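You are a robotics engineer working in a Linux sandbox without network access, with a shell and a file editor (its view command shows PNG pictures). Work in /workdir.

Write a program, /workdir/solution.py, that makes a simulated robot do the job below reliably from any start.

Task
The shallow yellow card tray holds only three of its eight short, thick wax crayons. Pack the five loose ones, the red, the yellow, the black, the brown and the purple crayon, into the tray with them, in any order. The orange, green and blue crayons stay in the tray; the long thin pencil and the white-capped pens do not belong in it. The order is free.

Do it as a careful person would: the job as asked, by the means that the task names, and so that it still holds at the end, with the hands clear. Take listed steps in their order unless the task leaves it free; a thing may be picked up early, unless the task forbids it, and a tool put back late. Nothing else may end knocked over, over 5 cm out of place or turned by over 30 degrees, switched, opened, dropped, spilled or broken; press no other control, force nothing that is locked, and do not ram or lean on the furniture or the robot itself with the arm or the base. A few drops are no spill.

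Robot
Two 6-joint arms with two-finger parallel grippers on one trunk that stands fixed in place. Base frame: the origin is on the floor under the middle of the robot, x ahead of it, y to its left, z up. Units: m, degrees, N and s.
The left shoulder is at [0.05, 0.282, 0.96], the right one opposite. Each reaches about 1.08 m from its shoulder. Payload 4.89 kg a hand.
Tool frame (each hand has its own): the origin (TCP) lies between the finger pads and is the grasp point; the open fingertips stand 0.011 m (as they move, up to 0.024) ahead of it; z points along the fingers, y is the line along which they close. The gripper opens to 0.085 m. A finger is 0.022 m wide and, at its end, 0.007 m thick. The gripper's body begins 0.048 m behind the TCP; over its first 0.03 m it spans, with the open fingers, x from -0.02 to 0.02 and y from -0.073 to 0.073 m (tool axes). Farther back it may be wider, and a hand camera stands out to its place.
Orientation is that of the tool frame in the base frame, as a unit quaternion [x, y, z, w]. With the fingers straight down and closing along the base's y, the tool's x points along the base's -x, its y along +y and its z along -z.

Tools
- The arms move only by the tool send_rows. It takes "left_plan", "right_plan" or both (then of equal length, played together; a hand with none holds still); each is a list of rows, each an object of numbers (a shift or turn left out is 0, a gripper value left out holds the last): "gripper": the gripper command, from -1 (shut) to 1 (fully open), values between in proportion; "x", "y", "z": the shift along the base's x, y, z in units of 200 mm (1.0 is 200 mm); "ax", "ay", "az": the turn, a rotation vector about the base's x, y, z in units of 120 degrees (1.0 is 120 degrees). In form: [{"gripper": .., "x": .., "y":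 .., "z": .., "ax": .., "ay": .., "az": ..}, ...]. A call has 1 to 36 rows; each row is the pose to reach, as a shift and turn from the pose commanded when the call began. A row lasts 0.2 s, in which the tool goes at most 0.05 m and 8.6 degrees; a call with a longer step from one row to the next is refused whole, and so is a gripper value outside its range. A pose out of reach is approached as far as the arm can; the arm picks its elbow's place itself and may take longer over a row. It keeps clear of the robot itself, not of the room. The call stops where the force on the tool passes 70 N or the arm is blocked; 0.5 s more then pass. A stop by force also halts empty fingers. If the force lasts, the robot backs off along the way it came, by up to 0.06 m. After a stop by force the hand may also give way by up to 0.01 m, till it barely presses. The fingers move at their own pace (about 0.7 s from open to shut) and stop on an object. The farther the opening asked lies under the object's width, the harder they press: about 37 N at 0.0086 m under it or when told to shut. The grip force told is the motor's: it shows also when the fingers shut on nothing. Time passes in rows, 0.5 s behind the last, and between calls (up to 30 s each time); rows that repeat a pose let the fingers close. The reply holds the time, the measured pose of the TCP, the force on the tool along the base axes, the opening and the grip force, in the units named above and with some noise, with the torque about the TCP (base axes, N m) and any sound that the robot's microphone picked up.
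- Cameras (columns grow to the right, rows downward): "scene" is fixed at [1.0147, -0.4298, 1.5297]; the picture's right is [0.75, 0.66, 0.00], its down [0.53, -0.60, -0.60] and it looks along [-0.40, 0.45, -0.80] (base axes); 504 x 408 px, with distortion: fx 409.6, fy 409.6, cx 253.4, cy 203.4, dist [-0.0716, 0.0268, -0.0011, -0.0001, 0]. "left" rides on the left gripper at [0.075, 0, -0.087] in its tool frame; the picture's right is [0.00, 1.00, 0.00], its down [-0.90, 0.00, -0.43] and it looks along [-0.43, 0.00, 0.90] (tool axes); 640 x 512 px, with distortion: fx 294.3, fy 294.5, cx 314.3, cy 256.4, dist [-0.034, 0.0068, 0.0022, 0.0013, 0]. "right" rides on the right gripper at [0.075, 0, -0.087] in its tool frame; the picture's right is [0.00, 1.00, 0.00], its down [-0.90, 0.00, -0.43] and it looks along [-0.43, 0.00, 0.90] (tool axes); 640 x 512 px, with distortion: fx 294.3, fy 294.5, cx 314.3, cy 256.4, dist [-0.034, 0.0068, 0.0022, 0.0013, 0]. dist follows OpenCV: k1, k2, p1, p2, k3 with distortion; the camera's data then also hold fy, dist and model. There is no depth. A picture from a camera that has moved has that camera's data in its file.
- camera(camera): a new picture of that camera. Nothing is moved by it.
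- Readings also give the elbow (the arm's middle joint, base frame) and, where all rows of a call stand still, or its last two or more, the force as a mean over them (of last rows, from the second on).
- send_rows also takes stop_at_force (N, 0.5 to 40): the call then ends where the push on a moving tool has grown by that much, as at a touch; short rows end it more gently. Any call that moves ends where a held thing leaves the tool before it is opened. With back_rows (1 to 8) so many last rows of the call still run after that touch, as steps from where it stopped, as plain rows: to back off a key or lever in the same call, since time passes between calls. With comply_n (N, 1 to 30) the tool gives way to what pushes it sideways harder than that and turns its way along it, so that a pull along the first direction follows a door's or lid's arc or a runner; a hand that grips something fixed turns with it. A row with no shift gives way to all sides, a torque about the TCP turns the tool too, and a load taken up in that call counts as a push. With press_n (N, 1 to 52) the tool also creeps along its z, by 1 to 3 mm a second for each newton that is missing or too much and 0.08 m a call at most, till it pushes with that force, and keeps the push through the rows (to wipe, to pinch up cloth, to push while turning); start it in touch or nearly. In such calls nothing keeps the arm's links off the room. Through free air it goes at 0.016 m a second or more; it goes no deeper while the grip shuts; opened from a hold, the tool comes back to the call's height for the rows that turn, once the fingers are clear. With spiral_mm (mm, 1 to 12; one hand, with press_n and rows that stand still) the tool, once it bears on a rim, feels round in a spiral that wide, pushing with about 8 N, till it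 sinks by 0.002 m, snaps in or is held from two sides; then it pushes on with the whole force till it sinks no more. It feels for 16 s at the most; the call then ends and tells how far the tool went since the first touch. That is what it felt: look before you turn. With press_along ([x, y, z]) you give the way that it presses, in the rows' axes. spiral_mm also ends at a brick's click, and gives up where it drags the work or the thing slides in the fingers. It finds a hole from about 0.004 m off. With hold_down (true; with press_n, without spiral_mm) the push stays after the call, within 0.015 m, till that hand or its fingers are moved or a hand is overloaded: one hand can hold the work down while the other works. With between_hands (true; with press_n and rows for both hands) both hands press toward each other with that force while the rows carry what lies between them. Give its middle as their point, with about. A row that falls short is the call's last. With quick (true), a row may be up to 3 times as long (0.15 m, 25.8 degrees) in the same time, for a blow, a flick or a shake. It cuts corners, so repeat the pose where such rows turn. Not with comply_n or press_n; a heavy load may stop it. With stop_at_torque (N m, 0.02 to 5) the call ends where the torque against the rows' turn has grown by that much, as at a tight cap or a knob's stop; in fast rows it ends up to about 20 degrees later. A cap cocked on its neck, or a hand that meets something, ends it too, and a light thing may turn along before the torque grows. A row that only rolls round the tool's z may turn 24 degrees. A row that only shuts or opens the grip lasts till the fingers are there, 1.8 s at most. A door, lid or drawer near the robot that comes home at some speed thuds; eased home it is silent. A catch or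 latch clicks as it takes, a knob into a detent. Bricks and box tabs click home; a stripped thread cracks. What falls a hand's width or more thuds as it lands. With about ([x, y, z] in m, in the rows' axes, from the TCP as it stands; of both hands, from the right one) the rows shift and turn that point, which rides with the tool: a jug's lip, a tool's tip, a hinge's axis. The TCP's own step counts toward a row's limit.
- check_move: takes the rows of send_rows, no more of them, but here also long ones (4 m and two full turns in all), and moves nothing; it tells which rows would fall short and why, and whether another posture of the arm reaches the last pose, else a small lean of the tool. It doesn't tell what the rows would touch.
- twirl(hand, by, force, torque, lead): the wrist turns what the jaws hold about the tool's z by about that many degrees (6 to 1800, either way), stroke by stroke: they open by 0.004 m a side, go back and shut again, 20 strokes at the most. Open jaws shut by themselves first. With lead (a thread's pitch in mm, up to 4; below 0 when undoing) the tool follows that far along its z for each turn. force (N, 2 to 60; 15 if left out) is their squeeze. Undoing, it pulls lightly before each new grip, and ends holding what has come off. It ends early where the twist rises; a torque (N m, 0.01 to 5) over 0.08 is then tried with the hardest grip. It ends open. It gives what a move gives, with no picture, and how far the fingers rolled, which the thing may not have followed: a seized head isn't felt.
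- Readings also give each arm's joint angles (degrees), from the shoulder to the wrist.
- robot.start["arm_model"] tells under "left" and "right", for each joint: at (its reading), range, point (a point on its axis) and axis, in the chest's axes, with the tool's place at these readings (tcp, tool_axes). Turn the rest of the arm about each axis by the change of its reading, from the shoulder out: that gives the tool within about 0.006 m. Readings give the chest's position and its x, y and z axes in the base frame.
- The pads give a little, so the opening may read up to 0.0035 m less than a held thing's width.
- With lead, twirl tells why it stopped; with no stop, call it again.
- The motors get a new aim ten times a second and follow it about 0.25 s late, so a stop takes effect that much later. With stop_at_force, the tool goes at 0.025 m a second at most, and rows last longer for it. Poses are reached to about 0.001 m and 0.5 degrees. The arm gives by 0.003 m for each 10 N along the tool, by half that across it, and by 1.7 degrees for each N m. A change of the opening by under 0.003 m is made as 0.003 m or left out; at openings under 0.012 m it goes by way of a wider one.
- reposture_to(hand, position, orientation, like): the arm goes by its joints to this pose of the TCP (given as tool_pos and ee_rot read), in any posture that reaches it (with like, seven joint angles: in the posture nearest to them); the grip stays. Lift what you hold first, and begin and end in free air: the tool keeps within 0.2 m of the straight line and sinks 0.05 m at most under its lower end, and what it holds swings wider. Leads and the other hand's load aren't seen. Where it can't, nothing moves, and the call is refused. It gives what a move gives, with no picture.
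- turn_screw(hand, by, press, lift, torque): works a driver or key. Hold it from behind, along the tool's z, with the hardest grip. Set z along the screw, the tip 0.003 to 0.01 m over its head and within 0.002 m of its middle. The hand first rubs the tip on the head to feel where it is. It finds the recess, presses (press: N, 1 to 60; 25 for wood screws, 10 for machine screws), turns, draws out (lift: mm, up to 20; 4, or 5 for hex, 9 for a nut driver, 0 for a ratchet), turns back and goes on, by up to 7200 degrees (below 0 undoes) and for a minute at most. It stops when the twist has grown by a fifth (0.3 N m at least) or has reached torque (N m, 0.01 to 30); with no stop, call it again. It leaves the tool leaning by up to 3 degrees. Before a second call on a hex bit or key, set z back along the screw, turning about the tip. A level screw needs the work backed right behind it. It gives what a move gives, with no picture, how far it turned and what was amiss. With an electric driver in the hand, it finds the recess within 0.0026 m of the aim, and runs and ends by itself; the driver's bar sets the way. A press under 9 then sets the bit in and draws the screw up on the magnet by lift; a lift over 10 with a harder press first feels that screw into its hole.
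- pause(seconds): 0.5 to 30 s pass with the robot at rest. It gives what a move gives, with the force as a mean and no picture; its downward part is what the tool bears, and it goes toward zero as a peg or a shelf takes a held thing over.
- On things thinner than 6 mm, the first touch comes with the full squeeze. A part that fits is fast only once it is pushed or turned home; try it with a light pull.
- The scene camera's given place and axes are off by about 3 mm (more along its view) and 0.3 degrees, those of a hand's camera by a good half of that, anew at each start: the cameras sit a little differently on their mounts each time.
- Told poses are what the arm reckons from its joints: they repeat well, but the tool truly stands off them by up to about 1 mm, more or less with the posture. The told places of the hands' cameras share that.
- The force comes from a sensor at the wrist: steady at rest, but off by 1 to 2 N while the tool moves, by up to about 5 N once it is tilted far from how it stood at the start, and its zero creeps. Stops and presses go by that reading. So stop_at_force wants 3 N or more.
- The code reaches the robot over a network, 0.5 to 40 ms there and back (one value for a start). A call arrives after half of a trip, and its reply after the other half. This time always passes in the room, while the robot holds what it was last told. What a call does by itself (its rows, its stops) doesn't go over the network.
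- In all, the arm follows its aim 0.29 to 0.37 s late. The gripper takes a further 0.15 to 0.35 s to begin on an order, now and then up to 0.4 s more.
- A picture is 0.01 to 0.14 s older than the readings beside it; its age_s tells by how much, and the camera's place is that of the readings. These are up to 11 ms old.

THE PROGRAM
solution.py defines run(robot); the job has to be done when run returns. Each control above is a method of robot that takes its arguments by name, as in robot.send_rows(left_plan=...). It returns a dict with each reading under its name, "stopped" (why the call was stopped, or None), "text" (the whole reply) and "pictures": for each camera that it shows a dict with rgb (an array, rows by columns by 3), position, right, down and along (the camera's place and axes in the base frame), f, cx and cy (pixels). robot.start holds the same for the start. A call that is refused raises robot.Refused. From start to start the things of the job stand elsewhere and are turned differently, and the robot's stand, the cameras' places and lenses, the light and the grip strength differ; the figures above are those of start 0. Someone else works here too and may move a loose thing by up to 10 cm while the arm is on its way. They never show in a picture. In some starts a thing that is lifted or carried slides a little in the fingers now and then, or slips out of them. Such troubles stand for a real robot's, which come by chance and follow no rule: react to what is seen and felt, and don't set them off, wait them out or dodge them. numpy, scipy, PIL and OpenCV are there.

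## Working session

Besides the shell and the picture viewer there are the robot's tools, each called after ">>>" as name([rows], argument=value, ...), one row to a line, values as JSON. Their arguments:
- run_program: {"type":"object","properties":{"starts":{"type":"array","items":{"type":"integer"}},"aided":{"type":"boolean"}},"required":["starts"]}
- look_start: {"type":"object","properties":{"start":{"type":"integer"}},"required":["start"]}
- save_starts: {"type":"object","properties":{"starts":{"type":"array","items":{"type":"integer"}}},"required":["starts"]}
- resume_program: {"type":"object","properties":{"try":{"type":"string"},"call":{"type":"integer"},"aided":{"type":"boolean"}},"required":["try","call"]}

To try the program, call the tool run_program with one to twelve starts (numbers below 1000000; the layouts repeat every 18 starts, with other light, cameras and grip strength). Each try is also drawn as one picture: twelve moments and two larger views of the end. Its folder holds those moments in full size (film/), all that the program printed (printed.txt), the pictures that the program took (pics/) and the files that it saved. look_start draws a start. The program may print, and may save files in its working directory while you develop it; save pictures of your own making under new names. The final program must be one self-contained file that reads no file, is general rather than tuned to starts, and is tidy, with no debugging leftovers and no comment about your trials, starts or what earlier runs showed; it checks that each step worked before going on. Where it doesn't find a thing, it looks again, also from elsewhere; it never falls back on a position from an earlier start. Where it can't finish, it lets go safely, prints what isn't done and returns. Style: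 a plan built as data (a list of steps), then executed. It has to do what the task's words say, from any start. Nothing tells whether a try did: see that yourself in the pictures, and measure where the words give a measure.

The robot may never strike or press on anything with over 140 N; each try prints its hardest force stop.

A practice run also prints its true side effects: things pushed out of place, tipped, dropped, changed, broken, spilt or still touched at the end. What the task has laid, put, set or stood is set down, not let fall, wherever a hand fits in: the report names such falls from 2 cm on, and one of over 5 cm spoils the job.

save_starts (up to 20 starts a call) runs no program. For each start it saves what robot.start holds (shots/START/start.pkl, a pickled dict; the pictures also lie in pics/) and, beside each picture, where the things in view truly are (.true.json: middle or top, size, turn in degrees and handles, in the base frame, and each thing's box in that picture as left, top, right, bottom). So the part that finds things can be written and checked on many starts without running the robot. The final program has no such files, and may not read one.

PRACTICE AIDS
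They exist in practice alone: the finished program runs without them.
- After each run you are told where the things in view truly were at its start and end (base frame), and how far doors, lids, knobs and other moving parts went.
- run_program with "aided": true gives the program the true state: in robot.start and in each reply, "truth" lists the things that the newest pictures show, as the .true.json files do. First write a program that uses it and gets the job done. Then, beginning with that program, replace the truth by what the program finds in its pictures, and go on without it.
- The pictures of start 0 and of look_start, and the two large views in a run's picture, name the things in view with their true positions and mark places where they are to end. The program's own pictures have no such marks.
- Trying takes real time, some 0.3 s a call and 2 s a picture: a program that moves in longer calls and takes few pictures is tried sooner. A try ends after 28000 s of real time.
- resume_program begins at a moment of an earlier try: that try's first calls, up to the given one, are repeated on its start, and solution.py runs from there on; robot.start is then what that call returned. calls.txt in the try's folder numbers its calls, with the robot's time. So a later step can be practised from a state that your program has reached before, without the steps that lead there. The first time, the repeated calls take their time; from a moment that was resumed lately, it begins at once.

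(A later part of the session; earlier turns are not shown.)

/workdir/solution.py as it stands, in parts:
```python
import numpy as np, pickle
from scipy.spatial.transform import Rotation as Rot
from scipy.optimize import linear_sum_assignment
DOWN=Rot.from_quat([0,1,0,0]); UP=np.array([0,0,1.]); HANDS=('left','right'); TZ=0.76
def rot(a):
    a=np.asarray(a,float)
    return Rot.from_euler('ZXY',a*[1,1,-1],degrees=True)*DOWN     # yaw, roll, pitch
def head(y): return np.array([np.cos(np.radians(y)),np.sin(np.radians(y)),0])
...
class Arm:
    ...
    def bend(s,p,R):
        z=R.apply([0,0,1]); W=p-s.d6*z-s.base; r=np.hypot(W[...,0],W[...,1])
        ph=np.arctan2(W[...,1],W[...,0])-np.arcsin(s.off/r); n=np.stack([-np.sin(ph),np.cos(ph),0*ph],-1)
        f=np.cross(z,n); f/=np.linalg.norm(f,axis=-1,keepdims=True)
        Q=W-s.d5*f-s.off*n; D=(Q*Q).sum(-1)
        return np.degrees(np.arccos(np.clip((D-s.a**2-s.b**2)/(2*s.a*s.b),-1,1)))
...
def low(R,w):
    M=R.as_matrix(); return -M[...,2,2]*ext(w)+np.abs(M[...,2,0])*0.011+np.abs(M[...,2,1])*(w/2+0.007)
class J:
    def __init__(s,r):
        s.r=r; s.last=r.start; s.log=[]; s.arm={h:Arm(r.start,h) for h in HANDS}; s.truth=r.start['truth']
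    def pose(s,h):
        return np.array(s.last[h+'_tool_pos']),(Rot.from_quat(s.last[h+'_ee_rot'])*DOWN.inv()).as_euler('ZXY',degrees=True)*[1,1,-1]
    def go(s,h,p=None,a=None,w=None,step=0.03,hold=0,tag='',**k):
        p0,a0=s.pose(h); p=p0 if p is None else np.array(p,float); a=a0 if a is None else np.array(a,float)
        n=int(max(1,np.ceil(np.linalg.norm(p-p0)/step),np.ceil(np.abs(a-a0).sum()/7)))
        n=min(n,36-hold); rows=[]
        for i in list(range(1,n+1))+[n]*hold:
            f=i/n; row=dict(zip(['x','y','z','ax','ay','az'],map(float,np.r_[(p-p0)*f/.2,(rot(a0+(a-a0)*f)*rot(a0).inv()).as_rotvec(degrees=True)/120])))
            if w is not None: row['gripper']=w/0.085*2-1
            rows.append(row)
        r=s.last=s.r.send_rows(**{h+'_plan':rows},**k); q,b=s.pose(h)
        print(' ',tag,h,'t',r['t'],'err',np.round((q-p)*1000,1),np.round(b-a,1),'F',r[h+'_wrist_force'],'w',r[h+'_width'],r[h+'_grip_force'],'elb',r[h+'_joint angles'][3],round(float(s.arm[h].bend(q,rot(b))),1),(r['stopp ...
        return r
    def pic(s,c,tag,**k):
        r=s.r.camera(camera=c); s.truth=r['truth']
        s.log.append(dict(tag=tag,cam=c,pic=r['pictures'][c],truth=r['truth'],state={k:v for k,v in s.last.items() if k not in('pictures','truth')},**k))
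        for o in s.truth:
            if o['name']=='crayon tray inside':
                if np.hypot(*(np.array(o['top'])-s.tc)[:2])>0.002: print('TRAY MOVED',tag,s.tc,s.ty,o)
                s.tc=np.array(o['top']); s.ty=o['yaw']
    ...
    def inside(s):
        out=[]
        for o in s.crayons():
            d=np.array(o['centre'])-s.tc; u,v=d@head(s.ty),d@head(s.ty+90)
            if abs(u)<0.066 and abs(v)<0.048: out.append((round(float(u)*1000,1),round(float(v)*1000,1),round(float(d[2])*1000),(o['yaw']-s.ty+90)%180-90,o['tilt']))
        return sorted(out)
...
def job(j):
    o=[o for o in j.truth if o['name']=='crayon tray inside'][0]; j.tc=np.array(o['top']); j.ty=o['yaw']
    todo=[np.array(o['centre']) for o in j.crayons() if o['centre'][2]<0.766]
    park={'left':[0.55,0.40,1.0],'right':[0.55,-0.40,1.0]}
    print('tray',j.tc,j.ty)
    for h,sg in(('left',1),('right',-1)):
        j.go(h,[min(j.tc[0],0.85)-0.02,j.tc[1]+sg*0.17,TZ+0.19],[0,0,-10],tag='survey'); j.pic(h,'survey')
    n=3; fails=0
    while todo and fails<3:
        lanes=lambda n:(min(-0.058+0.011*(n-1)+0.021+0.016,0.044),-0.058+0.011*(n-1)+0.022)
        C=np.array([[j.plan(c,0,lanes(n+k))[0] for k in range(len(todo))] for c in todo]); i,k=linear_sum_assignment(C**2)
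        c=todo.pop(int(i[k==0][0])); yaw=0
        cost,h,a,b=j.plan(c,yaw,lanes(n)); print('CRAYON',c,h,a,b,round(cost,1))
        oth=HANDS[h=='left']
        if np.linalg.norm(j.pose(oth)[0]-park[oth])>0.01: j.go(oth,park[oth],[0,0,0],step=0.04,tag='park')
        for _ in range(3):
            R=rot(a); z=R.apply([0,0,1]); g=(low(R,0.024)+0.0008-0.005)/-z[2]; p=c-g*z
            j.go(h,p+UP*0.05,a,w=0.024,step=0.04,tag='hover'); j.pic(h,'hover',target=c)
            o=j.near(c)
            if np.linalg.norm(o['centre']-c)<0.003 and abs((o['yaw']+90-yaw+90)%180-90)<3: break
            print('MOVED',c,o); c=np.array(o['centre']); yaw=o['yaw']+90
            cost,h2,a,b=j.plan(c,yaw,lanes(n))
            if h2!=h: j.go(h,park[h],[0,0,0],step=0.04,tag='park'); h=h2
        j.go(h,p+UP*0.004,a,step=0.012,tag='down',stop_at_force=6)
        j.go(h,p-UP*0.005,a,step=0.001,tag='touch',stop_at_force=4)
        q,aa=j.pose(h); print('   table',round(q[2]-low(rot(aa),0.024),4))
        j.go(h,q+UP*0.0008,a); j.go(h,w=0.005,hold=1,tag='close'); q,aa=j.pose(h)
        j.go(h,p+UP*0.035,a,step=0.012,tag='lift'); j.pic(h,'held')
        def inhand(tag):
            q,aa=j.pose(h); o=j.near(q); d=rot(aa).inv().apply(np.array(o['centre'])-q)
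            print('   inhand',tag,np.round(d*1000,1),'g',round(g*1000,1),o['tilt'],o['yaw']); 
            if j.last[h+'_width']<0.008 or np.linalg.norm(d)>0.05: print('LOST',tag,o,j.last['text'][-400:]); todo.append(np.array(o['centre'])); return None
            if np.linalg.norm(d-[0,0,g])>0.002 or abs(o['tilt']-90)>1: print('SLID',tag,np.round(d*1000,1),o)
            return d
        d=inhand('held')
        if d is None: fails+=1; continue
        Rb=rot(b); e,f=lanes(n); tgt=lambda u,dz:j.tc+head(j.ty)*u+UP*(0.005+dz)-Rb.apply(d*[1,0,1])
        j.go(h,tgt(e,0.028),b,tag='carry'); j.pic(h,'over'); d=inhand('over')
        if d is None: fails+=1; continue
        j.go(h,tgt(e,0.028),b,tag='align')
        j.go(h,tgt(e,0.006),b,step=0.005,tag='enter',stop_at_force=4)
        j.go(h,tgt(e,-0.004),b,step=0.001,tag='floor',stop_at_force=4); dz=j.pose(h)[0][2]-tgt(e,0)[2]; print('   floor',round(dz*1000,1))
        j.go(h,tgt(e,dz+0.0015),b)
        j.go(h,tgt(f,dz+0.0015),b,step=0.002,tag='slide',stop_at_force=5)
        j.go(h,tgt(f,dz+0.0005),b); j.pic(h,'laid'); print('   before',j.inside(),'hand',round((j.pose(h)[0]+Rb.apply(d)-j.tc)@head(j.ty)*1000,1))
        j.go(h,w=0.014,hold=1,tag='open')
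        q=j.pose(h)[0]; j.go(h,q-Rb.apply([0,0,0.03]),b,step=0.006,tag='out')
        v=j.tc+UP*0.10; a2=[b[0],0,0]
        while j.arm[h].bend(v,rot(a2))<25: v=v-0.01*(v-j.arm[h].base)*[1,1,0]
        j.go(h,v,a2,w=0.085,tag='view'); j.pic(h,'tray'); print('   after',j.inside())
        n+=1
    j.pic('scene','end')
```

>>> run_program(starts=[5,6,7,17], aided=true)

```text
start 5: the program ran to its end; ended at 163 s after 112 calls; force stops 0; side effects: none; picture: runs/003_start5/film.png
truly, at the start (base frame, m): wax crayon middle [0.8, 0.25, 0.765], turned -90.0 degrees; crayon tray inside top [0.758, -0.002, 0.762], turned -1.0 degrees; wax crayon middle [0.8, 0.18, 0.765], turned -90.0 degrees; wax crayon middle [0.8, -0.08, 0.765], turned -90.0 degrees; wax crayon middle [0.8, -0.15, 0.765], turned -90.0 degrees; wax crayon middle [0.8, -0.22, 0.765], turned -90.0 degrees; wax crayon middle [0.7, -0.001, 0.767], turned -1.0 degrees; wax crayon middle [0.724, -0.002, 0.767], turned -1.0 degrees; wax crayon middle [0.712, -0.001, 0.767], turned 179.0 degrees; crayon tray middle [0.758, -0.002, 0.769], turned -1.0 degrees
truly, at the end (base frame, m): wax crayon middle [0.729, 0.0, 0.767], turned -1.0 degrees; crayon tray inside top [0.755, -0.002, 0.762], turned -1.0 degrees; wax crayon middle [0.739, 0.0, 0.767], turned 179.0 degrees; wax crayon middle [0.753, -0.002, 0.767], turned -1.0 degrees; wax crayon middle [0.765, -0.002, 0.767], turned -1.0 degrees; wax crayon middle [0.787, -0.002, 0.767], turned -1.0 degrees; crayon tray middle [0.755, -0.002, 0.769], turned -1.0 degrees; wax crayon middle [0.718, -0.001, 0.767], turned -1.0 degrees; wax crayon middle [0.708, -0.001, 0.767], turned 179.0 degrees; wax crayon middle [0.698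, -0.001, 0.767], turned -1.0 degrees; compass head middle [0.981, 0.149, 0.765], turned to 11.8 degrees (shut 0.0, open 48.0); short pencil middle [1.025, 0.112, 0.765], turned -15.0 degrees; drawing compass middle [1.013, 0.125, 0.765], turned -90.0 degrees; compass clamp nut middle [1.039, 0.1, 0.765], turned to 0.0 degrees (shut 0.0, open 180.0); compass needle leg middle [1.02, 0.146, 0.764], turned to 23.6 degrees (shut 6.0, open 90.0); steel ruler middle [1.061, -0.016, 0.76], turned -90.0 degrees
truly, parts that move: compass head turns from 0 (shut) to 48 (open) degrees: 11.8 at the start, 11.8 to 11.8 on the way, 11.8 at the end; compass needle leg turns from 6 (shut) to 90 (open) degrees: 23.6 at the start, 23.6 to 23.6 on the way, 23.6 at the end; left table drawer slides from 0 (shut) to 300 (open) mm: 0 at the start, 0 to 0 on the way, 0 at the end; right table drawer slides from 0 (shut) to 300 (open) mm: 0 at the start, 0 to 0 on the way, 0 at the end; compass clamp nut turns from 0 (shut) to 180 (open) degrees: 0 at the start, 0 to 0 on the way, 0 at the end; silver safety pin point turns from 0 (shut) to 28 (open) degrees: 0 at the start, 0 to 0 on the way, 0 at the end
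.  0.] 0.0
  hover right t 135.7 err [ 0.  -0.2 -0.4] [-0.   0.1 -0.5] F [-0.3, 0.6, 0.1] w 0.0245 0.1 elb 70.6 70.6  
  down right t 138.3 err [ 0.3 -0.2  0.5] [-0.  -0.5 -0. ] F [-0.2, 0.6, 0.1] w 0.0245 0.0 elb 72.5 72.4  
  touch right t 140.8 err [-0.1 -0.1  3.7] [-0.  0. -0.] F [-0.5, -0.6, 0.4] w 0.0245 0.2 elb 72.8 72.8 stopped in row 10 (right hand): the force on the tool changed by as much as was asked; the commanded pose now  
   table 0.7595
   right t 141.7 err [-0.1  0.   0. ] [-0.  0. -0.] F [-0.8, -0.1, -0.8] w 0.0245 0.0 elb 72.8 72.8  
  close right t 143.7 err [0.1 0.  0.2] [0. 0. 0.] F [-0.7, -0.2, -0.7] w 0.0101 19.7 elb 72.8 72.8  
  lift right t 145.0 err [-0.8  0.  -0.9] [-0.  0. -0.] F [-0.5, 0.1, -0.2] w 0.0101 19.7 elb 71.9 71.9  
   inhand held [ 0.2  0.  19.9] g 19.8 90 -90.0
  carry right t 148.4 err [0.3 0.6 0.6] [ 0.  -0.2  0.2] F [-0.8, -0.3, -1.0] w 0.0101 19.7 elb 48.7 48.7  
   inhand over [ 1.1 -0.6 19.5] g 19.8 90 -1.0
  align right t 149.3 err [ 0.2 -0.4 -0.2] [0.1 0.3 0.2] F [-1.6, -0.2, -1.2] w 0.0101 19.4 elb 48.1 48.0  
  enter right t 151.1 err [-0.2 -0.  -0.2] [ 0.  -0.2 -0.3] F [-0.1, -0.7, 0.0] w 0.0101 19.3 elb 49.2 49.2  
  floor right t 153.7 err [-0.   0.3  3.8] [-0.1  0.1  0.1] F [0.3, -0.2, 0.9] w 0.0101 19.7 elb 49.2 49.2 stopped in row 10 (right hand): the force on the tool changed by as much as was asked; the commanded pose now  
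   floor -0.2
   right t 154.6 err [-0.   0.2 -0.6] [-0.1  0.2 -0. ] F [0.3, 0.0, 0.8] w 0.0101 20.0 elb 49.2 49.1  
  slide right t 156.7 err [ 0.5 -0.2  0.5] [ 0.2  0.2 -0. ] F [0.2, -0.7, -0.5] w 0.0101 19.5 elb 53.1 52.9  
   right t 157.7 err [-0.  -0.2  1.3] [-0.1 -0.3  0. ] F [-0.4, -0.1, 1.9] w 0.0101 19.1 elb 53.6 53.7  
   before [(-58.0, -0.0, 5, 0.0, 90), (-48.0, 0.2, 5, 0.0, 90), (-38.0, 0.3, 5, 0.0, 90), (-27.0, 1.5, 5, 0.0, 90), (-17.0, 1.7, 5, 0.0, 90), (-3.0, -0.1, 5, 0.0, 90), (12.0, 0.2, 5, 0.0, 90), (31.0, 0.5, 6, 0.0, 90)] hand 30.6
  open right t 159.2 err [0.4 0.  0. ] [-0.   0.1  0.1] F [0.3, -0.4, 3.1] w 0.0137 0.0 elb 53.5 53.5  
  out right t 161.2 err [-1.1 -0.1 -1.2] [-0.1 -0.2  0. ] F [-0.2, -0.1, -0.7] w 0.0137 0.0 elb 52.7 52.6  
  view right t 163.0 err [ 0.3  0.2 -0.7] [0.  0.2 0.1] F [1.1, -0.2, 0.5] w 0.0853 0.1 elb 57.6 57.5  
   after [(-57.0, 0.0, 5, 0.0, 90), (-47.0, 0.2, 5, 0.0, 90), (-37.0, 0.4, 5, 0.0, 90), (-26.0, 1.5, 5, 0.0, 90), (-16.0, 1.7, 5, 0.0, 90), (-2.0, -0.0, 5, 0.0, 90), (10.0, 0.2, 5, 0.0, 90), (32.0, 0.6, 5, 0.0, 90)]

start 6: the program ran to its end; ended at 150 s after 112 calls; force stops 0; side effects: none; picture: runs/003_start6/film.png
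truly, at the start (base frame, m): wax crayon middle [0.85, 0.25, 0.765], turned -90.0 degrees; crayon tray inside top [0.916, 0.056, 0.762], turned 76.0 degrees; wax crayon middle [0.85, 0.18, 0.765], turned -90.0 degrees; wax crayon middle [0.85, -0.08, 0.765], turned -90.0 degrees; wax crayon middle [0.85, -0.15, 0.765], turned -90.0 degrees; wax crayon middle [0.85, -0.22, 0.765], turned -90.0 degrees; small paper disc middle [1.015, -0.397, 0.76], its own corners [[0.995, -0.396, 0.76], [1.013, -0.417, 0.76], [1.035, -0.399, 0.76], [1.017, -0.377, 0.76]], 100% lying open; medium paper disc middle [1.02, -0.325, 0.76], its own corners [[0.993, -0.313, 0.76], [1.007, -0.353, 0.76], [1.047, -0.338, 0.76], [1.033, -0.298, 0.76]], 100% lying open; right table drawer middle [0.906, -0.26, 0.665], slid to 0.0 (shut 0.0, open 0.3); large paper disc middle [1.025, -0.235, 0.76], its own corners [[0.997, -0.207, 0.76], [0.997, -0.263, 0.76], [1.053, -0.263, 0.76], [1.054, -0.207, 0.76]], 100% lying open; ribbon middle [1.045, -0.473, 0.761], its own corners [[0.987, -0.46, 0.76], [0.989, -0.481, 0.76], [1.102, -0.484, 0.76], [1.1, -0.463, 0.76]], 100% lying open
truly, at the end (base frame, m): wax crayon middle [0.917, 0.054, 0.767], turned -104.0 degrees; crayon tray inside top [0.914, 0.046, 0.762], turned 76.0 degrees; wax crayon middle [0.921, 0.074, 0.767], turned -104.0 degrees; wax crayon middle [0.911, 0.035, 0.767], turned 76.0 degrees; wax crayon middle [0.913, 0.045, 0.767], turned -104.0 degrees; wax crayon middle [0.907, 0.026, 0.767], turned -104.0 degrees; crayon tray middle [0.914, 0.046, 0.769], turned 76.0 degrees; wax crayon middle [0.906, 0.015, 0.767], turned 76.0 degrees; wax crayon middle [0.903, 0.004, 0.767], turned -104.0 degrees; wax crayon middle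 [0.901, -0.007, 0.767], turned 76.0 degrees; compass head middle [1.031, 0.149, 0.765], turned to 11.8 degrees (shut 0.0, open 48.0); short pencil middle [1.075, 0.112, 0.765], turned -15.0 degrees; drawing compass middle [1.063, 0.125, 0.765], turned -90.0 degrees; compass needle leg middle [1.07, 0.146, 0.764], turned to 23.6 degrees (shut 6.0, open 90.0); compass clamp nut middle [1.089, 0.1, 0.765], turned to 0.0 degrees (shut 0.0, open 180.0); steel ruler middle [1.111, -0.016, 0.76], turned -90.0 degrees
truly, parts that move: right table drawer slides from 0 (shut) to 300 (open) mm: 0 at the start, 0 to 0 on the way, 0 at the end; compass head turns from 0 (shut) to 48 (open) degrees: 11.8 at the start, 11.8 to 11.8 on the way, 11.8 at the end; compass needle leg turns from 6 (shut) to 90 (open) degrees: 23.6 at the start, 23.6 to 23.6 on the way, 23.6 at the end; left table drawer slides from 0 (shut) to 300 (open) mm: 0 at the start, 0 to 0 on the way, 0 at the end; compass clamp nut turns from 0 (shut) to 180 (open) degrees: 0 at the start, 0 to 0 on the way, 0 at the end
69.1 69.2 stopped in row 9 (left hand): the force on the tool changed by as much as was asked; the commanded pose now li 
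   table 0.7599
   left t 131.5 err [0.2 0.1 0.1] [ 0.3 -0.  -0.5] F [0.3, -0.6, 1.0] w 0.0246 0.0 elb 68.5 68.4  
  close left t 133.0 err [-0.1 -0.1 -0.4] [-0.1  0.   0.1] F [0.1, -0.6, 1.1] w 0.0101 24.2 elb 68.5 68.6  
  lift left t 134.3 err [ 0.1  0.1 -0.4] [-0.2  0.   0.1] F [0.1, -0.6, 0.2] w 0.0101 23.2 elb 68.3 68.2  
   inhand held [-0.3 -0.1 19.4] g 21.7 90 -90.0
SLID held [-0.3 -0.1 19.4] {'name': 'wax crayon', 'centre': [0.85, 0.18, 0.802], 'size': [0.01, 0.01, 0.086], 'yaw': -90.0, 'tilt': 90, 'foot_top_z': [0.796, 0.807]}
  carry left t 135.9 err [-0.6 -0.3  0.1] [ 0.4 -0.3 -0.3] F [-0.5, -0.1, 0.8] w 0.0101 23.6 elb 36.6 36.4  
   inhand over [-0.4 -0.3 19.5] g 21.7 90 -103.0
SLID over [-0.4 -0.3 19.5] {'name': 'wax crayon', 'centre': [0.924, 0.088, 0.795], 'size': [0.01, 0.01, 0.086], 'yaw': -103.0, 'tilt': 90, 'foot_top_z': [0.79, 0.8]}
  align left t 136.8 err [1.3 0.5 0.7] [-0.1 -0.2 -0. ] F [0.0, -0.3, 1.1] w 0.0101 23.7 elb 36.3 36.1  
  enter left t 138.5 err [-0.1 -0.1  0.2] [-0.2  0.1  0.2] F [0.2, -0.6, 0.5] w 0.0101 23.5 elb 37.9 37.8  
  floor left t 140.8 err [-0.2 -0.2  5.7] [-0.2  0.1  0.2] F [0.4, -0.7, 2.2] w 0.0101 23.7 elb 38.0 37.9 stopped in row 9 (left hand): the force on the tool changed by as much as was asked; the commanded pose now li 
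   floor 1.7
   left t 141.7 err [-1.2 -0.1 -0.4] [0.3 0.1 0.2] F [0.4, -0.3, 0.5] w 0.0101 23.6 elb 38.4 38.3  
  slide left t 143.8 err [1.  0.2 0.3] [-0.2  0.1 -0.3] F [-0.3, 0.0, 0.8] w 0.0101 23.6 elb 35.9 35.8  
   left t 144.7 err [-0.1 -0.   1.5] [ 0.2 -0.   0.3] F [0.3, 0.3, 3.3] w 0.0101 23.0 elb 37.2 37.3  
   before [(-54.6, -0.2, 5, 0.0, 90), (-43.4, 0.5, 5, 0.0, 90), (-32.0, 0.3, 5, 0.0, 90), (-21.1, 2.0, 5, 1.0, 90), (-9.5, 0.7, 5, 0.0, 90), (0.7, 1.2, 5, 0.0, 90), (10.7, -1.5, 5, 0.0, 90), (29.8, 0.2, 8, 0.0, 90)] hand 29.6
  open left t 146.2 err [ 0.1  0.2 -0.1] [-0.  -0.1 -0.1] F [0.8, 0.5, 3.4] w 0.0137 0.1 elb 37.1 37.1  
  out left t 147.8 err [ 0.1 -1.1 -1.6] [ 0.2 -0.   0.2] F [0.2, -0.9, 0.5] w 0.0137 0.0 elb 38.3 38.1  
  view left t 149.8 err [-1.   0.9  0.4] [-0.3  0.1 -0.2] F [-0.3, 0.5, 0.3] w 0.0846 0.1 elb 29.7 29.7  
   after [(-54.6, -0.2, 5, 0.0, 90), (-43.4, 0.5, 5, 0.0, 90), (-32.0, 0.3, 5, 0.0, 90), (-21.1, 2.0, 5, 0.0, 90), (-11.4, 0.2, 5, 0.0, 90), (-1.2, 0.7, 5, 0.0, 90), (8.5, -1.0, 5, 0.0, 90), (28.9, -0.0, 5, 0.0, 90)]

start 7: the program ran to its end; ended at 153 s after 112 calls; force stops 0; side effects: none; picture: runs/003_start7/film.png
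truly, at the start (base frame, m): wax crayon middle [0.8, 0.25, 0.765], turned -90.0 degrees; crayon tray inside top [0.888, 0.054, 0.762], turned -11.0 degrees; wax crayon middle [0.8, 0.18, 0.765], turned -90.0 degrees; wax crayon middle [0.8, -0.08, 0.765], turned -90.0 degrees; wax crayon middle [0.8, -0.15, 0.765], turned -90.0 degrees; wax crayon middle [0.8, -0.22, 0.765], turned -90.0 degrees; wax crayon middle [0.831, 0.064, 0.767], turned -11.0 degrees; wax crayon middle [0.843, 0.063, 0.767], turned 169.0 degrees; wax crayon middle [0.855, 0.06, 0.767], turned -11.0 degrees; crayon tray middle [0.888, 0.054, 0.769], turned -11.0 degrees
truly, at the end (base frame, m): wax crayon middle [0.888, 0.054, 0.767], turned -11.0 degrees; crayon tray inside top [0.878, 0.056, 0.762], turned -11.0 degrees; wax crayon middle [0.911, 0.049, 0.767], turned -11.0 degrees; wax crayon middle [0.873, 0.056, 0.767], turned -10.0 degrees; wax crayon middle [0.862, 0.058, 0.767], turned 169.0 degrees; wax crayon middle [0.852, 0.062, 0.767], turned -11.0 degrees; crayon tray middle [0.878, 0.056, 0.769], turned -11.0 degrees; wax crayon middle [0.841, 0.063, 0.767], turned -11.0 degrees; wax crayon middle [0.83, 0.066, 0.767], turned 169.0 degrees; wax crayon middle [0.821, 0.067, 0.767], turned -11.0 degrees; compass head middle [0.981, 0.149, 0.765], turned to 11.8 degrees (shut 0.0, open 48.0); short pencil middle [1.025, 0.112, 0.765], turned -15.0 degrees; drawing compass middle [1.013, 0.125, 0.765], turned -90.0 degrees; compass clamp nut middle [1.039, 0.1, 0.765], turned to 0.0 degrees (shut 0.0, open 180.0); compass needle leg middle [1.02, 0.146, 0.764], turned to 23.6 degrees (shut 6.0, open 90.0); steel ruler middle [1.061, -0.016, 0.76], turned -90.0 degrees
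truly, parts that move: compass head turns from 0 (shut) to 48 (open) degrees: 11.8 at the start, 11.8 to 11.8 on the way, 11.8 at the end; compass needle leg turns from 6 (shut) to 90 (open) degrees: 23.6 at the start, 23.6 to 23.6 on the way, 23.6 at the end; compass clamp nut turns from 0 (shut) to 180 (open) degrees: 0 at the start, 0 to 0 on the way, 0 at the end
 err [-0.4 -0.2  0.2] [ 0.1 -0.3 -0.2] F [-0.2, -0.1, -0.1] w 0.0244 0.0 elb 69.8 69.8  
  touch left t 132.5 err [0.2 0.1 4. ] [ 0.1 -0.   0.1] F [-0.6, -0.2, 0.4] w 0.0244 0.1 elb 70.1 70.1 stopped in row 9 (left hand): the force on the tool changed by as much as was asked; the commanded pose now li 
   table 0.7598
   left t 133.3 err [0.3 0.1 0.2] [ 0.1 -0.   0.2] F [-0.1, -0.1, -0.7] w 0.0244 0.0 elb 70.1 70.1  
  close left t 135.5 err [-0.1 -0.1  0. ] [-0.6  0.  -0. ] F [0.1, 0.0, -0.4] w 0.0099 23.7 elb 70.1 70.1  
  lift left t 136.7 err [ 0.   0.2 -0.3] [ 0.1  0.1 -0.3] F [0.1, -0.3, -1.0] w 0.0099 23.0 elb 68.4 68.5  
   inhand held [ 0.9 -0.2 20.5] g 19.8 89 -90.0
  carry left t 139.9 err [-0.6 -0.1  0.5] [ 0.2 -0.1  0.2] F [0.1, 0.6, -0.3] w 0.0099 22.6 elb 25.6 25.8  
   inhand over [ 0.4 -0.3 20.1] g 19.8 90 -11.0
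  align left t 140.7 err [ 0.1 -0.  -0.4] [ 0.1  0.3 -0.2] F [-0.2, 0.3, -0.7] w 0.0099 23.4 elb 24.6 24.7  
  enter left t 142.3 err [ 0.4 -0.  -0.2] [ 0.1 -0.1  0.2] F [0.2, 0.2, 0.0] w 0.0099 23.3 elb 26.3 26.3  
  floor left t 144.9 err [ 0.  -0.4  4.3] [ 0.1 -0.1  0.2] F [0.2, 0.0, 1.2] w 0.0099 23.3 elb 26.8 26.7 stopped in row 10 (left hand): the force on the tool changed by as much as was asked; the commanded pose now l 
   floor 0.3
   left t 145.7 err [-0.2 -0.4 -0.8] [-0.3 -0.2 -0.6] F [-0.3, 0.1, -0.4] w 0.0099 23.2 elb 27.3 27.4  
  slide left t 147.7 err [0.5 0.4 0.1] [ 0.1 -0.1  0.2] F [0.1, 0.3, -0.3] w 0.0099 23.2 elb 34.1 34.0  
   left t 148.5 err [-0.6 -0.2  0.2] [ 0.1  0.2 -0.1] F [-0.1, 0.3, 0.0] w 0.0099 23.2 elb 33.9 34.0  
TRAY MOVED laid [0.882 0.055 0.762] -11.0 {'name': 'crayon tray inside', 'top': [0.878, 0.056, 0.762], 'size': [0.126, 0.092], 'yaw': -11.0}
   before [(-58.1, -0.1, 5, 0.0, 90), (-46.9, 0.1, 5, 0.0, 90), (-36.7, 0.0, 5, 0.0, 90), (-26.7, 0.9, 5, 0.0, 90), (-15.1, -0.9, 5, 0.0, 90), (-4.9, -1.0, 5, 0.0, 90), (10.2, -0.1, 5, 0.0, 90), (33.7, -0.6, 6, 0.0, 90)] hand 33.9
  open left t 149.7 err [0. 0. 0.] [0. 0. 0.] F [-0.2, 0.3, 0.1] w 0.0136 0.1 elb 33.9 34.0  
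  out left t 151.6 err [-0.2  0.9 -0.5] [-0.3 -0.   0.2] F [-0.4, -0.1, -0.6] w 0.0136 0.0 elb 35.6 35.6  
  view left t 153.2 err [-0.1 -0.3  0.2] [-0.   0.1 -0.1] F [0.1, -0.1, -0.4] w 0.0849 0.0 elb 29.8 29.7  
   after [(-58.1, -0.1, 5, 0.0, 90), (-49.0, 0.7, 5, 0.0, 90), (-37.7, -0.2, 5, 0.0, 90), (-26.7, 0.9, 5, 0.0, 90), (-16.1, -1.1, 5, 0.0, 90), (-4.9, -1.0, 5, 1.0, 90), (10.2, -0.1, 5, 0.0, 90), (33.7, -0.6, 5, 0.0, 90)]

start 17: the program ran to its end; ended at 151 s after 112 calls; force stops 0; side effects: none; picture: runs/003_start17/film.png
truly, at the start (base frame, m): wax crayon middle [0.85, 0.25, 0.765], turned -90.0 degrees; crayon tray inside top [0.912, 0.016, 0.762], turned 74.0 degrees; wax crayon middle [0.85, 0.18, 0.765], turned -90.0 degrees; wax crayon middle [0.85, -0.08, 0.765], turned -90.0 degrees; wax crayon middle [0.85, -0.15, 0.765], turned -90.0 degrees; wax crayon middle [0.85, -0.22, 0.765], turned -90.0 degrees
truly, at the end (base frame, m): wax crayon middle [0.911, 0.012, 0.767], turned -106.0 degrees; crayon tray inside top [0.912, 0.013, 0.762], turned 74.0 degrees; wax crayon middle [0.914, 0.026, 0.767], turned -105.0 degrees; wax crayon middle [0.922, 0.043, 0.767], turned -106.0 degrees; wax crayon middle [0.905, -0.009, 0.767], turned -104.0 degrees; wax crayon middle [0.908, 0.001, 0.767], turned -105.0 degrees; crayon tray middle [0.912, 0.013, 0.769], turned 74.0 degrees; wax crayon middle [0.903, -0.02, 0.767], turned 75.0 degrees; wax crayon middle [0.9, -0.03, 0.767], turned -106.0 degrees; wax crayon middle [0.897, -0.042, 0.767], turned 74.0 degrees; compass head middle [1.031, 0.149, 0.765], turned to 11.8 degrees (shut 0.0, open 48.0); short pencil middle [1.075, 0.112, 0.765], turned -15.0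 degrees; drawing compass middle [1.063, 0.125, 0.765], turned -90.0 degrees; compass needle leg middle [1.07, 0.146, 0.764], turned to 23.6 degrees (shut 6.0, open 90.0); compass clamp nut middle [1.089, 0.1, 0.765], turned to 0.0 degrees (shut 0.0, open 180.0); steel ruler middle [1.111, -0.016, 0.76], turned -90.0 degrees
truly, parts that move: compass head turns from 0 (shut) to 48 (open) degrees: 11.8 at the start, 11.8 to 11.8 on the way, 11.8 at the end; compass needle leg turns from 6 (shut) to 90 (open) degrees: 23.6 at the start, 23.6 to 23.6 on the way, 23.6 at the end; compass clamp nut turns from 0 (shut) to 180 (open) degrees: 0 at the start, 0 to 0 on the way, 0 at the end; left table drawer slides from 0 (shut) to 300 (open) mm: 0 at the start, 0 to 0 on the way, 0 at the end; right table drawer slides from 0 (shut) to 300 (open) mm: 0 at the start, 0 to 0 on the way, 0 at the end
131.3 err [-0.4  0.2  0.1] [ 0.1 -0.5 -0. ] F [-0.4, -0.2, -0.3] w 0.0236 0.2 elb 30.5 30.7  
  close left t 133.0 err [ 0.1 -0.1 -0.5] [-0.6  0.3  0.5] F [0.1, -0.4, 0.2] w 0.01 23.2 elb 31.1 31.2  
  lift left t 134.2 err [ 0.2  0.  -0.3] [-0.   0.  -0.1] F [-0.5, -0.3, -0.3] w 0.01 22.7 elb 28.0 28.1  
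   inhand held [-0.3  0.  19.4] g 21.7 90 -90.0
SLID held [-0.3  0.  19.4] {'name': 'wax crayon', 'centre': [0.85, -0.08, 0.802], 'size': [0.01, 0.01, 0.086], 'yaw': -90.0, 'tilt': 90, 'foot_top_z': [0.797, 0.808]}
  carry left t 136.1 err [0.5 0.3 0.2] [ 0.4 -0.  -0.1] F [-0.1, -0.2, -0.8] w 0.01 22.7 elb 30.2 30.4  
   inhand over [ 0.4  0.2 19.5] g 21.7 90 -106.0
SLID over [ 0.4  0.2 19.5] {'name': 'wax crayon', 'centre': [0.925, 0.058, 0.795], 'size': [0.01, 0.01, 0.086], 'yaw': -106.0, 'tilt': 90, 'foot_top_z': [0.79, 0.801]}
  align left t 136.9 err [-0.   0.5  0. ] [-0.  -0.  -0.2] F [0.2, -0.1, -0.4] w 0.01 23.3 elb 30.3 30.3  
  enter left t 138.6 err [ 0.1 -0.2  0.1] [-0.  -0.  -0.2] F [0.3, -0.2, -0.3] w 0.01 22.8 elb 31.0 31.1  
  floor left t 141.2 err [-0.4 -0.2  5.4] [-0.1 -0.1  0.3] F [0.1, -0.4, 1.0] w 0.01 23.5 elb 32.3 32.5 stopped in row 10 (left hand): the force on the tool changed by as much as was asked; the commanded pose now l 
   floor 1.4
   left t 142.0 err [ 0.4  0.3 -0.8] [-0.1 -0.1  0.3] F [0.1, -0.6, -0.2] w 0.01 23.4 elb 32.0 32.2  
  slide left t 144.2 err [ 0.4 -0.1  1.3] [-0.  -0.  -0.3] F [0.5, 0.3, 1.8] w 0.01 23.1 elb 29.5 29.8  
   left t 145.1 err [ 0.2 -0.5  2.1] [-0.  -0.1 -0.3] F [2.4, 0.3, 5.3] w 0.01 23.3 elb 29.8 29.9  
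   before [(-58.2, -0.1, 5, 0.0, 90), (-45.9, 0.4, 5, 0.0, 90), (-35.4, 0.2, 5, 0.0, 90), (-22.4, 1.9, 5, 1.0, 90), (-12.0, 1.8, 5, 1.0, 90), (-1.5, 1.6, 5, 0.0, 90), (14.0, 1.9, 5, 0.0, 90), (29.4, -0.9, 10, 0.0, 90)] hand 29.8
  open left t 147.0 err [-0.1  0.1  0. ] [ 0.   0.1 -0.1] F [0.2, -0.2, -0.4] w 0.0136 0.0 elb 29.5 29.6  
  out left t 148.6 err [-0.6  0.5 -3.5] [-0.1 -0.1  0.3] F [0.5, -0.1, -0.4] w 0.0136 0.0 elb 33.0 33.1  
  view left t 150.5 err [-0.3 -0.8  0.5] [ 0.   0.2 -0.1] F [0.5, -0.5, 0.0] w 0.0853 0.1 elb 28.0 28.0  
TRAY MOVED tray [0.913 0.015 0.762] 74.0 {'name': 'crayon tray inside', 'top': [0.912, 0.013, 0.762], 'size': [0.126, 0.092], 'yaw': 74.0}
   after [(-57.0, -0.7, 5, 0.0, 90), (-44.6, -0.3, 5, 0.0, 90), (-34.2, -0.4, 5, 1.0, 90), (-23.1, 0.7, 5, 2.0, 90), (-12.6, 0.5, 5, 1.0, 90), (-1.2, 0.7, 5, 0.0, 90), (13.0, 1.7, 5, 1.0, 90), (31.6, -1.3, 5, 0.0, 90)]
```

```bash
cd /workdir; for s in 17 6 7; do echo == $s; grep -E "CRAYON|inhand held|   floor|   table|slide|before|TRAY|LOST|MOVED" runs/003_start$s/printed.txt | sed -E 's/, 0\.0, 90\)/)/g; s/\{.*top.: (\[[^]]*\]).*/\1/; s/ w 0.*//' | cut -c1-170; done
```

```text
== 17
CRAYON [ 0.85  -0.15   0.765] right [ 0.  0. 20.] [-16.   0.  20.] 20.4
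   table 0.7599
   inhand held [-0.3  0.1 24. ] g 23.5 90 -90.0
   floor -0.7
  slide right t 32.1 err [-0.7  0.3  0.2] [-0.2  0.1  0. ] F [-1.4, -0.6, -0.4]
   before [(-58.0, -1.0, 5), (-45.9, 0.4, 5), (-34.2, -0.4, 5), (-14.6, -0.0, 5)] hand -14.4
CRAYON [ 0.85  -0.22   0.765] right [ 0.  0. 20.] [-16.   0.  20.] 23.8
   table 0.7599
   inhand held [ 0.6  0.  23.6] g 23.5 90 -90.0
   floor -0.5
  slide right t 59.4 err [ 0.2 -0.1  0.2] [-0.2  0.2 -0.1] F [-1.4, -0.2, -0.4]
   before [(-58.0, -1.0, 5), (-45.9, 0.4, 5), (-36.1, -1.0, 5, 1.0, 90), (-19.0, 0.8, 5, 4.0, 90), (-3.2, 0.1, 6)] hand -3.0
CRAYON [0.85  0.25  0.765] left [ 0.  0. 10.] [-16.   0.  10.] 11.2
   table 0.7596
   inhand held [-0.1  0.6 21.2] g 21.7 89 -90.0
   floor -0.2
  slide left t 90.7 err [0.3 0.2 0.4] [-0.   0.1 -0.4] F [0.2, 0.0, -0.1]
   before [(-58.0, -1.0, 5), (-46.6, -0.9, 5), (-36.1, -1.0, 5, 1.0, 90), (-22.1, 0.9, 5, 3.0, 90), (-10.4, 0.1, 5, 1.0, 90), (8.0, 1.2, 7)] hand 8.5
CRAYON [0.85  0.18  0.765] left [ 0.  0. 10.] [-16.   0.  10.] 10.5
   table 0.7599
   inhand held [-0.4  0.8 21.3] g 21.7 90 -90.0
   floor -0.4
  slide left t 118.3 err [0.  0.4 0. ] [-0.   0.2 -0.4] F [0.1, 0.5, 0.8]
   before [(-58.2, -0.1, 5), (-45.9, 0.4, 5), (-35.4, 0.2, 5), (-22.4, 1.9, 5, 1.0, 90), (-12.0, 1.8, 5, 1.0, 90), (2.6, 1.8, 5), (20.6, 0.7, 6)] hand 20.8
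CRAYON [ 0.85  -0.08   0.765] left [ 0.  0. 10.] [-16.   0.  10.] 15.3
   table 0.7598
   inhand held [-0.3  0.  19.4] g 21.7 90 -90.0
   floor 1.4
  slide left t 144.2 err [ 0.4 -0.1  1.3] [-0.  -0.  -0.3] F [0.5, 0.3, 1.8]
   before [(-58.2, -0.1, 5), (-45.9, 0.4, 5), (-35.4, 0.2, 5), (-22.4, 1.9, 5, 1.0, 90), (-12.0, 1.8, 5, 1.0, 90), (-1.5, 1.6, 5), (14.0, 1.9, 5), (29.4, -0.9, 10)] hand 
TRAY MOVED tray [0.913 0.015 0.762] 74.0 [0.912, 0.013, 0.762]
== 6
CRAYON [ 0.85  -0.22   0.765] right [ 0.  0. 25.] [-14.   0.  25.] 29.4
   table 0.76
   inhand held [ 1.1  0.4 24.7] g 24.5 90 -90.0
   floor -0.4
  slide right t 30.7 err [0.4 0.  0.1] [-0.3  0.1  0.3] F [0.9, 0.1, -0.5]
   before [(-58.7, -0.2, 5), (-46.3, -0.2, 5), (-34.0, -0.2, 5), (-13.6, 0.7, 5)] hand -13.8
CRAYON [ 0.85  -0.08   0.765] left [ 0.  0. 10.] [-14.   0.  10.] 15.0
   table 0.76
   inhand held [-0.1 -0.8 19.1] g 21.7 90 -90.0
   floor 2.1
  slide left t 63.1 err [0.3 0.  0.3] [0.1 0.2 0.1] F [0.0, -0.1, 0.6]
   before [(-58.7, -0.2, 5), (-46.3, -0.2, 5), (-34.9, -0.5, 5), (-21.8, 0.7, 5), (-3.2, 0.2, 9)] hand -3.2
CRAYON [ 0.85  -0.15   0.765] left [ 0.  0. 25.] [-14.   0.  25.] 28.0
   table 0.7601
   inhand held [ 0.7  0.  24.7] g 24.5 90 -90.0
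   floor -0.8
  slide left t 91.1 err [-0.   0.3  0.3] [ 0.2 -0.1  0.3] F [0.2, -1.0, 1.4]
   before [(-58.5, -1.2, 5), (-46.3, -0.2, 5), (-35.9, -0.7, 5), (-25.0, 1.0, 5, 1.0, 90), (-10.2, -0.5, 5), (7.3, -0.2, 7, 0.0, 89)] hand 6.5
TRAY MOVED tray [0.916 0.056 0.762] 76.0 [0.915, 0.049, 0.762]
CRAYON [0.85  0.25  0.765] left [ 0.  0. 10.] [-14.   0.  10.] 10.0
   table 0.7599
   inhand held [-0.3 -0.1 19. ] g 21.7 90 -90.0
   floor 1.6
  slide left t 117.6 err [0.3 0.7 1.4] [-0.   0.2  0. ] F [0.7, 1.1, 3.4]
TRAY MOVED laid [0.915 0.049 0.762] 76.0 [0.914, 0.046, 0.762]
   before [(-54.6, -0.2, 5), (-43.4, 0.5, 5), (-32.0, 0.3, 5), (-21.1, 2.0, 5, 1.0, 90), (-9.5, 0.7, 5), (6.1, 0.5, 5), (22.8, -0.5, 10)] hand 22.0
CRAYON [0.85  0.18  0.765] left [ 0.  0. 10.] [-14.   0.  10.] 10.0
   table 0.7599
   inhand held [-0.3 -0.1 19.4] g 21.7 90 -90.0
   floor 1.7
  slide left t 143.8 err [1.  0.2 0.3] [-0.2  0.1 -0.3] F [-0.3, 0.0, 0.8]
   before [(-54.6, -0.2, 5), (-43.4, 0.5, 5), (-32.0, 0.3, 5), (-21.1, 2.0, 5, 1.0, 90), (-9.5, 0.7, 5), (0.7, 1.2, 5), (10.7, -1.5, 5), (29.8, 0.2, 8)] hand 29.6
== 7
CRAYON [ 0.8   -0.22   0.765] right [ 0.  0. 20.] [79.  0. 20.] 21.6
   table 0.7606
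   inhand held [ 0.6 -0.5 23.9] g 23.5 90 -90.0
   floor -0.6
  slide right t 28.6 err [-0.6  0.7  0.3] [ 0.   0.  -0.1] F [0.2, 0.0, -0.4]
   before [(-57.9, -1.1, 5), (-45.9, 0.2, 5), (-33.5, -0.4, 5), (-14.3, 0.3, 5)] hand -14.2
CRAYON [ 0.8   -0.15   0.765] left [ 0.  0. 10.] [-101.    3.   10.] 21.6
   table 0.7599
   inhand held [-0.1  0.1 18.2] g 21.7 89 -90.0
   floor 2.2
  slide left t 61.2 err [ 0.9 -0.4  0.8] [ 0.2 -0.2  0.2] F [0.4, 0.2, 0.5]
TRAY MOVED laid [0.888 0.054 0.762] -11.0 [0.884, 0.055, 0.762]
   before [(-58.1, -0.1, 5), (-45.9, 0.2, 5), (-35.7, 0.2, 5), (-22.5, 0.7, 5), (1.2, -0.8, 8, 0.0, 89)] hand 1.1
CRAYON [ 0.8   -0.08   0.765] left [0. 0. 0.] [79. -6.  0.] 14.0
   table 0.7598
   inhand held [ 0.  -0.2 20. ] g 19.8 89 -90.0
   floor -0.6
  slide left t 90.7 err [-0.2 -0.7  1. ] [ 0.5 -0.   0.2] F [0.5, -0.1, -0.6]
   before [(-57.1, 0.1, 5), (-45.9, 0.2, 5), (-35.7, 0.2, 5), (-23.5, 0.5, 5), (-13.1, -0.5, 5), (8.2, -0.4, 5)] hand 8.6
CRAYON [0.8   0.25  0.765] left [0. 0. 0.] [79. -9.  0.] 13.5
   table 0.7596
   inhand held [ 0.8 -0.5 20.4] g 19.8 90 -90.0
   floor 0.7
  slide left t 119.1 err [0.5 0.6 0.7] [ 0.3 -0.3  0.1] F [0.5, 0.1, -0.1]
   before [(-58.1, -0.1, 5), (-45.9, 0.2, 5), (-35.7, 0.2, 5), (-25.7, 1.1, 5), (-15.1, -0.9, 5), (-4.9, -1.0, 5), (19.4, -0.3, 5)] hand 19.0
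CRAYON [0.8   0.18  0.765] left [0. 0. 0.] [79. -9.  0.] 17.2
   table 0.7598
   inhand held [ 0.9 -0.2 20.5] g 19.8 89 -90.0
   floor 0.3
  slide left t 147.7 err [0.5 0.4 0.1] [ 0.1 -0.1  0.2] F [0.1, 0.3, -0.3]
TRAY MOVED laid [0.882 0.055 0.762] -11.0 [0.878, 0.056, 0.762]
   before [(-58.1, -0.1, 5), (-46.9, 0.1, 5), (-36.7, 0.0, 5), (-26.7, 0.9, 5), (-15.1, -0.9, 5), (-4.9, -1.0, 5), (10.2, -0.1, 5), (33.7, -0.6, 6)] hand 33.9
```

```bash
cd /workdir; cp solution.py dev/aided1.py; python3 - <<'E'
s=open('dev/aided1.py').read()
s=s.replace("import numpy as np, pickle","import numpy as np, pickle\n_f=open('trace.txt','w')\ndef print(*a): _f.write(' '.join(map(str,a))+'\\n'); _f.flush()")
s=s.replace("s.truth=r.start['truth']\n","s.truth=r.start['truth']; s.cmd={h:s.pose(h) for h in HANDS}\n")
s=s.replace("p0,a0=s.pose(h); p=p0","p0,a0=s.cmd[h]; p=p0")
s=s.replace("q,b=s.pose(h)\n","""q,b=s.pose(h)
        f=float(np.clip((q-p0)@(p-p0)/max((p-p0)@(p-p0),1e-12),-1,1)) if r['stopped'] else 1; s.cmd[h]=(p0+f*(p-p0),a0+f*(a-a0))
""")
s=s.replace("j.go(h,q+UP*0.0008,a)","j.go(h,j.cmd[h][0]+UP*0.0008,a)")
a=s.index("        Rb=rot(b); e,f=lanes(n)"); b=s.index("        v=j.tc+UP*0.10")
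s=s[:a]+'''        Rb=rot(b); f=nb+0.025; tgt=lambda u,dz:j.tc+head(j.ty)*u+UP*(0.005+dz)-Rb.apply(d*[1,0,1])
        j.go(h,tgt(f,0.028),b,tag='carry'); j.pic(h,'over'); d=inhand('over')
        if d is None: fails+=1; continue
        j.go(h,tgt(f,0.006),b,step=0.005,tag='enter',stop_at_force=4)
        j.go(h,tgt(f,-0.004),b,step=0.001,tag='floor',stop_at_force=4); dz=j.pose(h)[0][2]-tgt(f,0)[2]; print('   floor',round(dz*1000,1))
        j.go(h,j.cmd[h][0]+UP*0.0008,b)
        j.go(h,w=0.014,hold=1,tag='open')
        j.go(h,j.cmd[h][0]-Rb.apply([0,0,0.02]),b,step=0.006,tag='out'); j.pic(h,'laid'); print('   laid',[x[:2]+x[3:4] for x in j.inside()[-3:]],'hand',round(f*1000,1))
        me=j.inside()[-1][0]/1000; sh=8*((n+int(abs(j.ty)))%2); sg=np.sign(head(b[0]+90)@head(j.ty)); b2=np.array([b[0],-sg*sh,0.])
        at=lambda u,dz,R:j.tc+head(j.ty)*u+UP*(low(R,0.001)+dz)-R.apply([0,0,0.021])*[1,1,0]
        C=[(abs(r+sg*sh)*2+abs(p),r,p) for r in range(-30,31,2) for p in range(-30,31,2) if min(j.arm[h].bend(at(u,0.02,rot([b[0],r,p])),rot([b[0],r,p])) for u in(me,me+0.02))>20]
        b2=np.array([b[0],*min(C)[1:]]); R2=rot(b2)
        j.go(h,at(me+0.019,0.02,R2),b2,w=0.001,hold=2,tag='behind')
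        j.go(h,at(me+0.019,0.004,R2),step=0.005,tag='enter2',stop_at_force=4)
        j.go(h,at(me+0.019,-0.004,R2),step=0.001,tag='floor2',stop_at_force=4); dz=j.cmd[h][0][2]-at(0,0,R2)[2]
        j.go(h,at(me+0.019,dz+0.001,R2)); tc=j.tc.copy()
        r=j.go(h,at(nb+0.012+0.0125,dz+0.001,R2),step=0.002,tag='push',stop_at_force=4); q=j.pose(h)[0]; j.pic(h,'pushed')
        print('   PUSH shovel',-sg*b2[1],'pitch',b2[2],'floor',round(dz*1000,1),'tip',round((q[2]-at(0,dz,R2)[2])*1000,1),'F',r[h+'_wrist_force'],'hand',round((q-at(0,0,R2))@head(j.ty)*1000,1),[x[:2]+x[3:4] for x in j.inside()[-3:]],'tray',np.round((j.tc-tc)*1000))
        j.go(h,j.cmd[h][0]+head(j.ty)*0.003); j.go(h,j.cmd[h][0]+UP*0.03,step=0.01)
'''+s[b:]
s=s.replace("n=3; fails=0","n=3; fails=0; nb=-0.034").replace("        n+=1","        n+=1; nb=j.inside()[-1][0]/1000")
s=s.replace("(min(-0.058+0.011*(n-1)+0.021+0.016,0.044),-0.058+0.011*(n-1)+0.022)","(-0.058+0.012*(n-1)+0.025,)")
open('solution.py','w').write(s)
E
```

```text
(no output)
```

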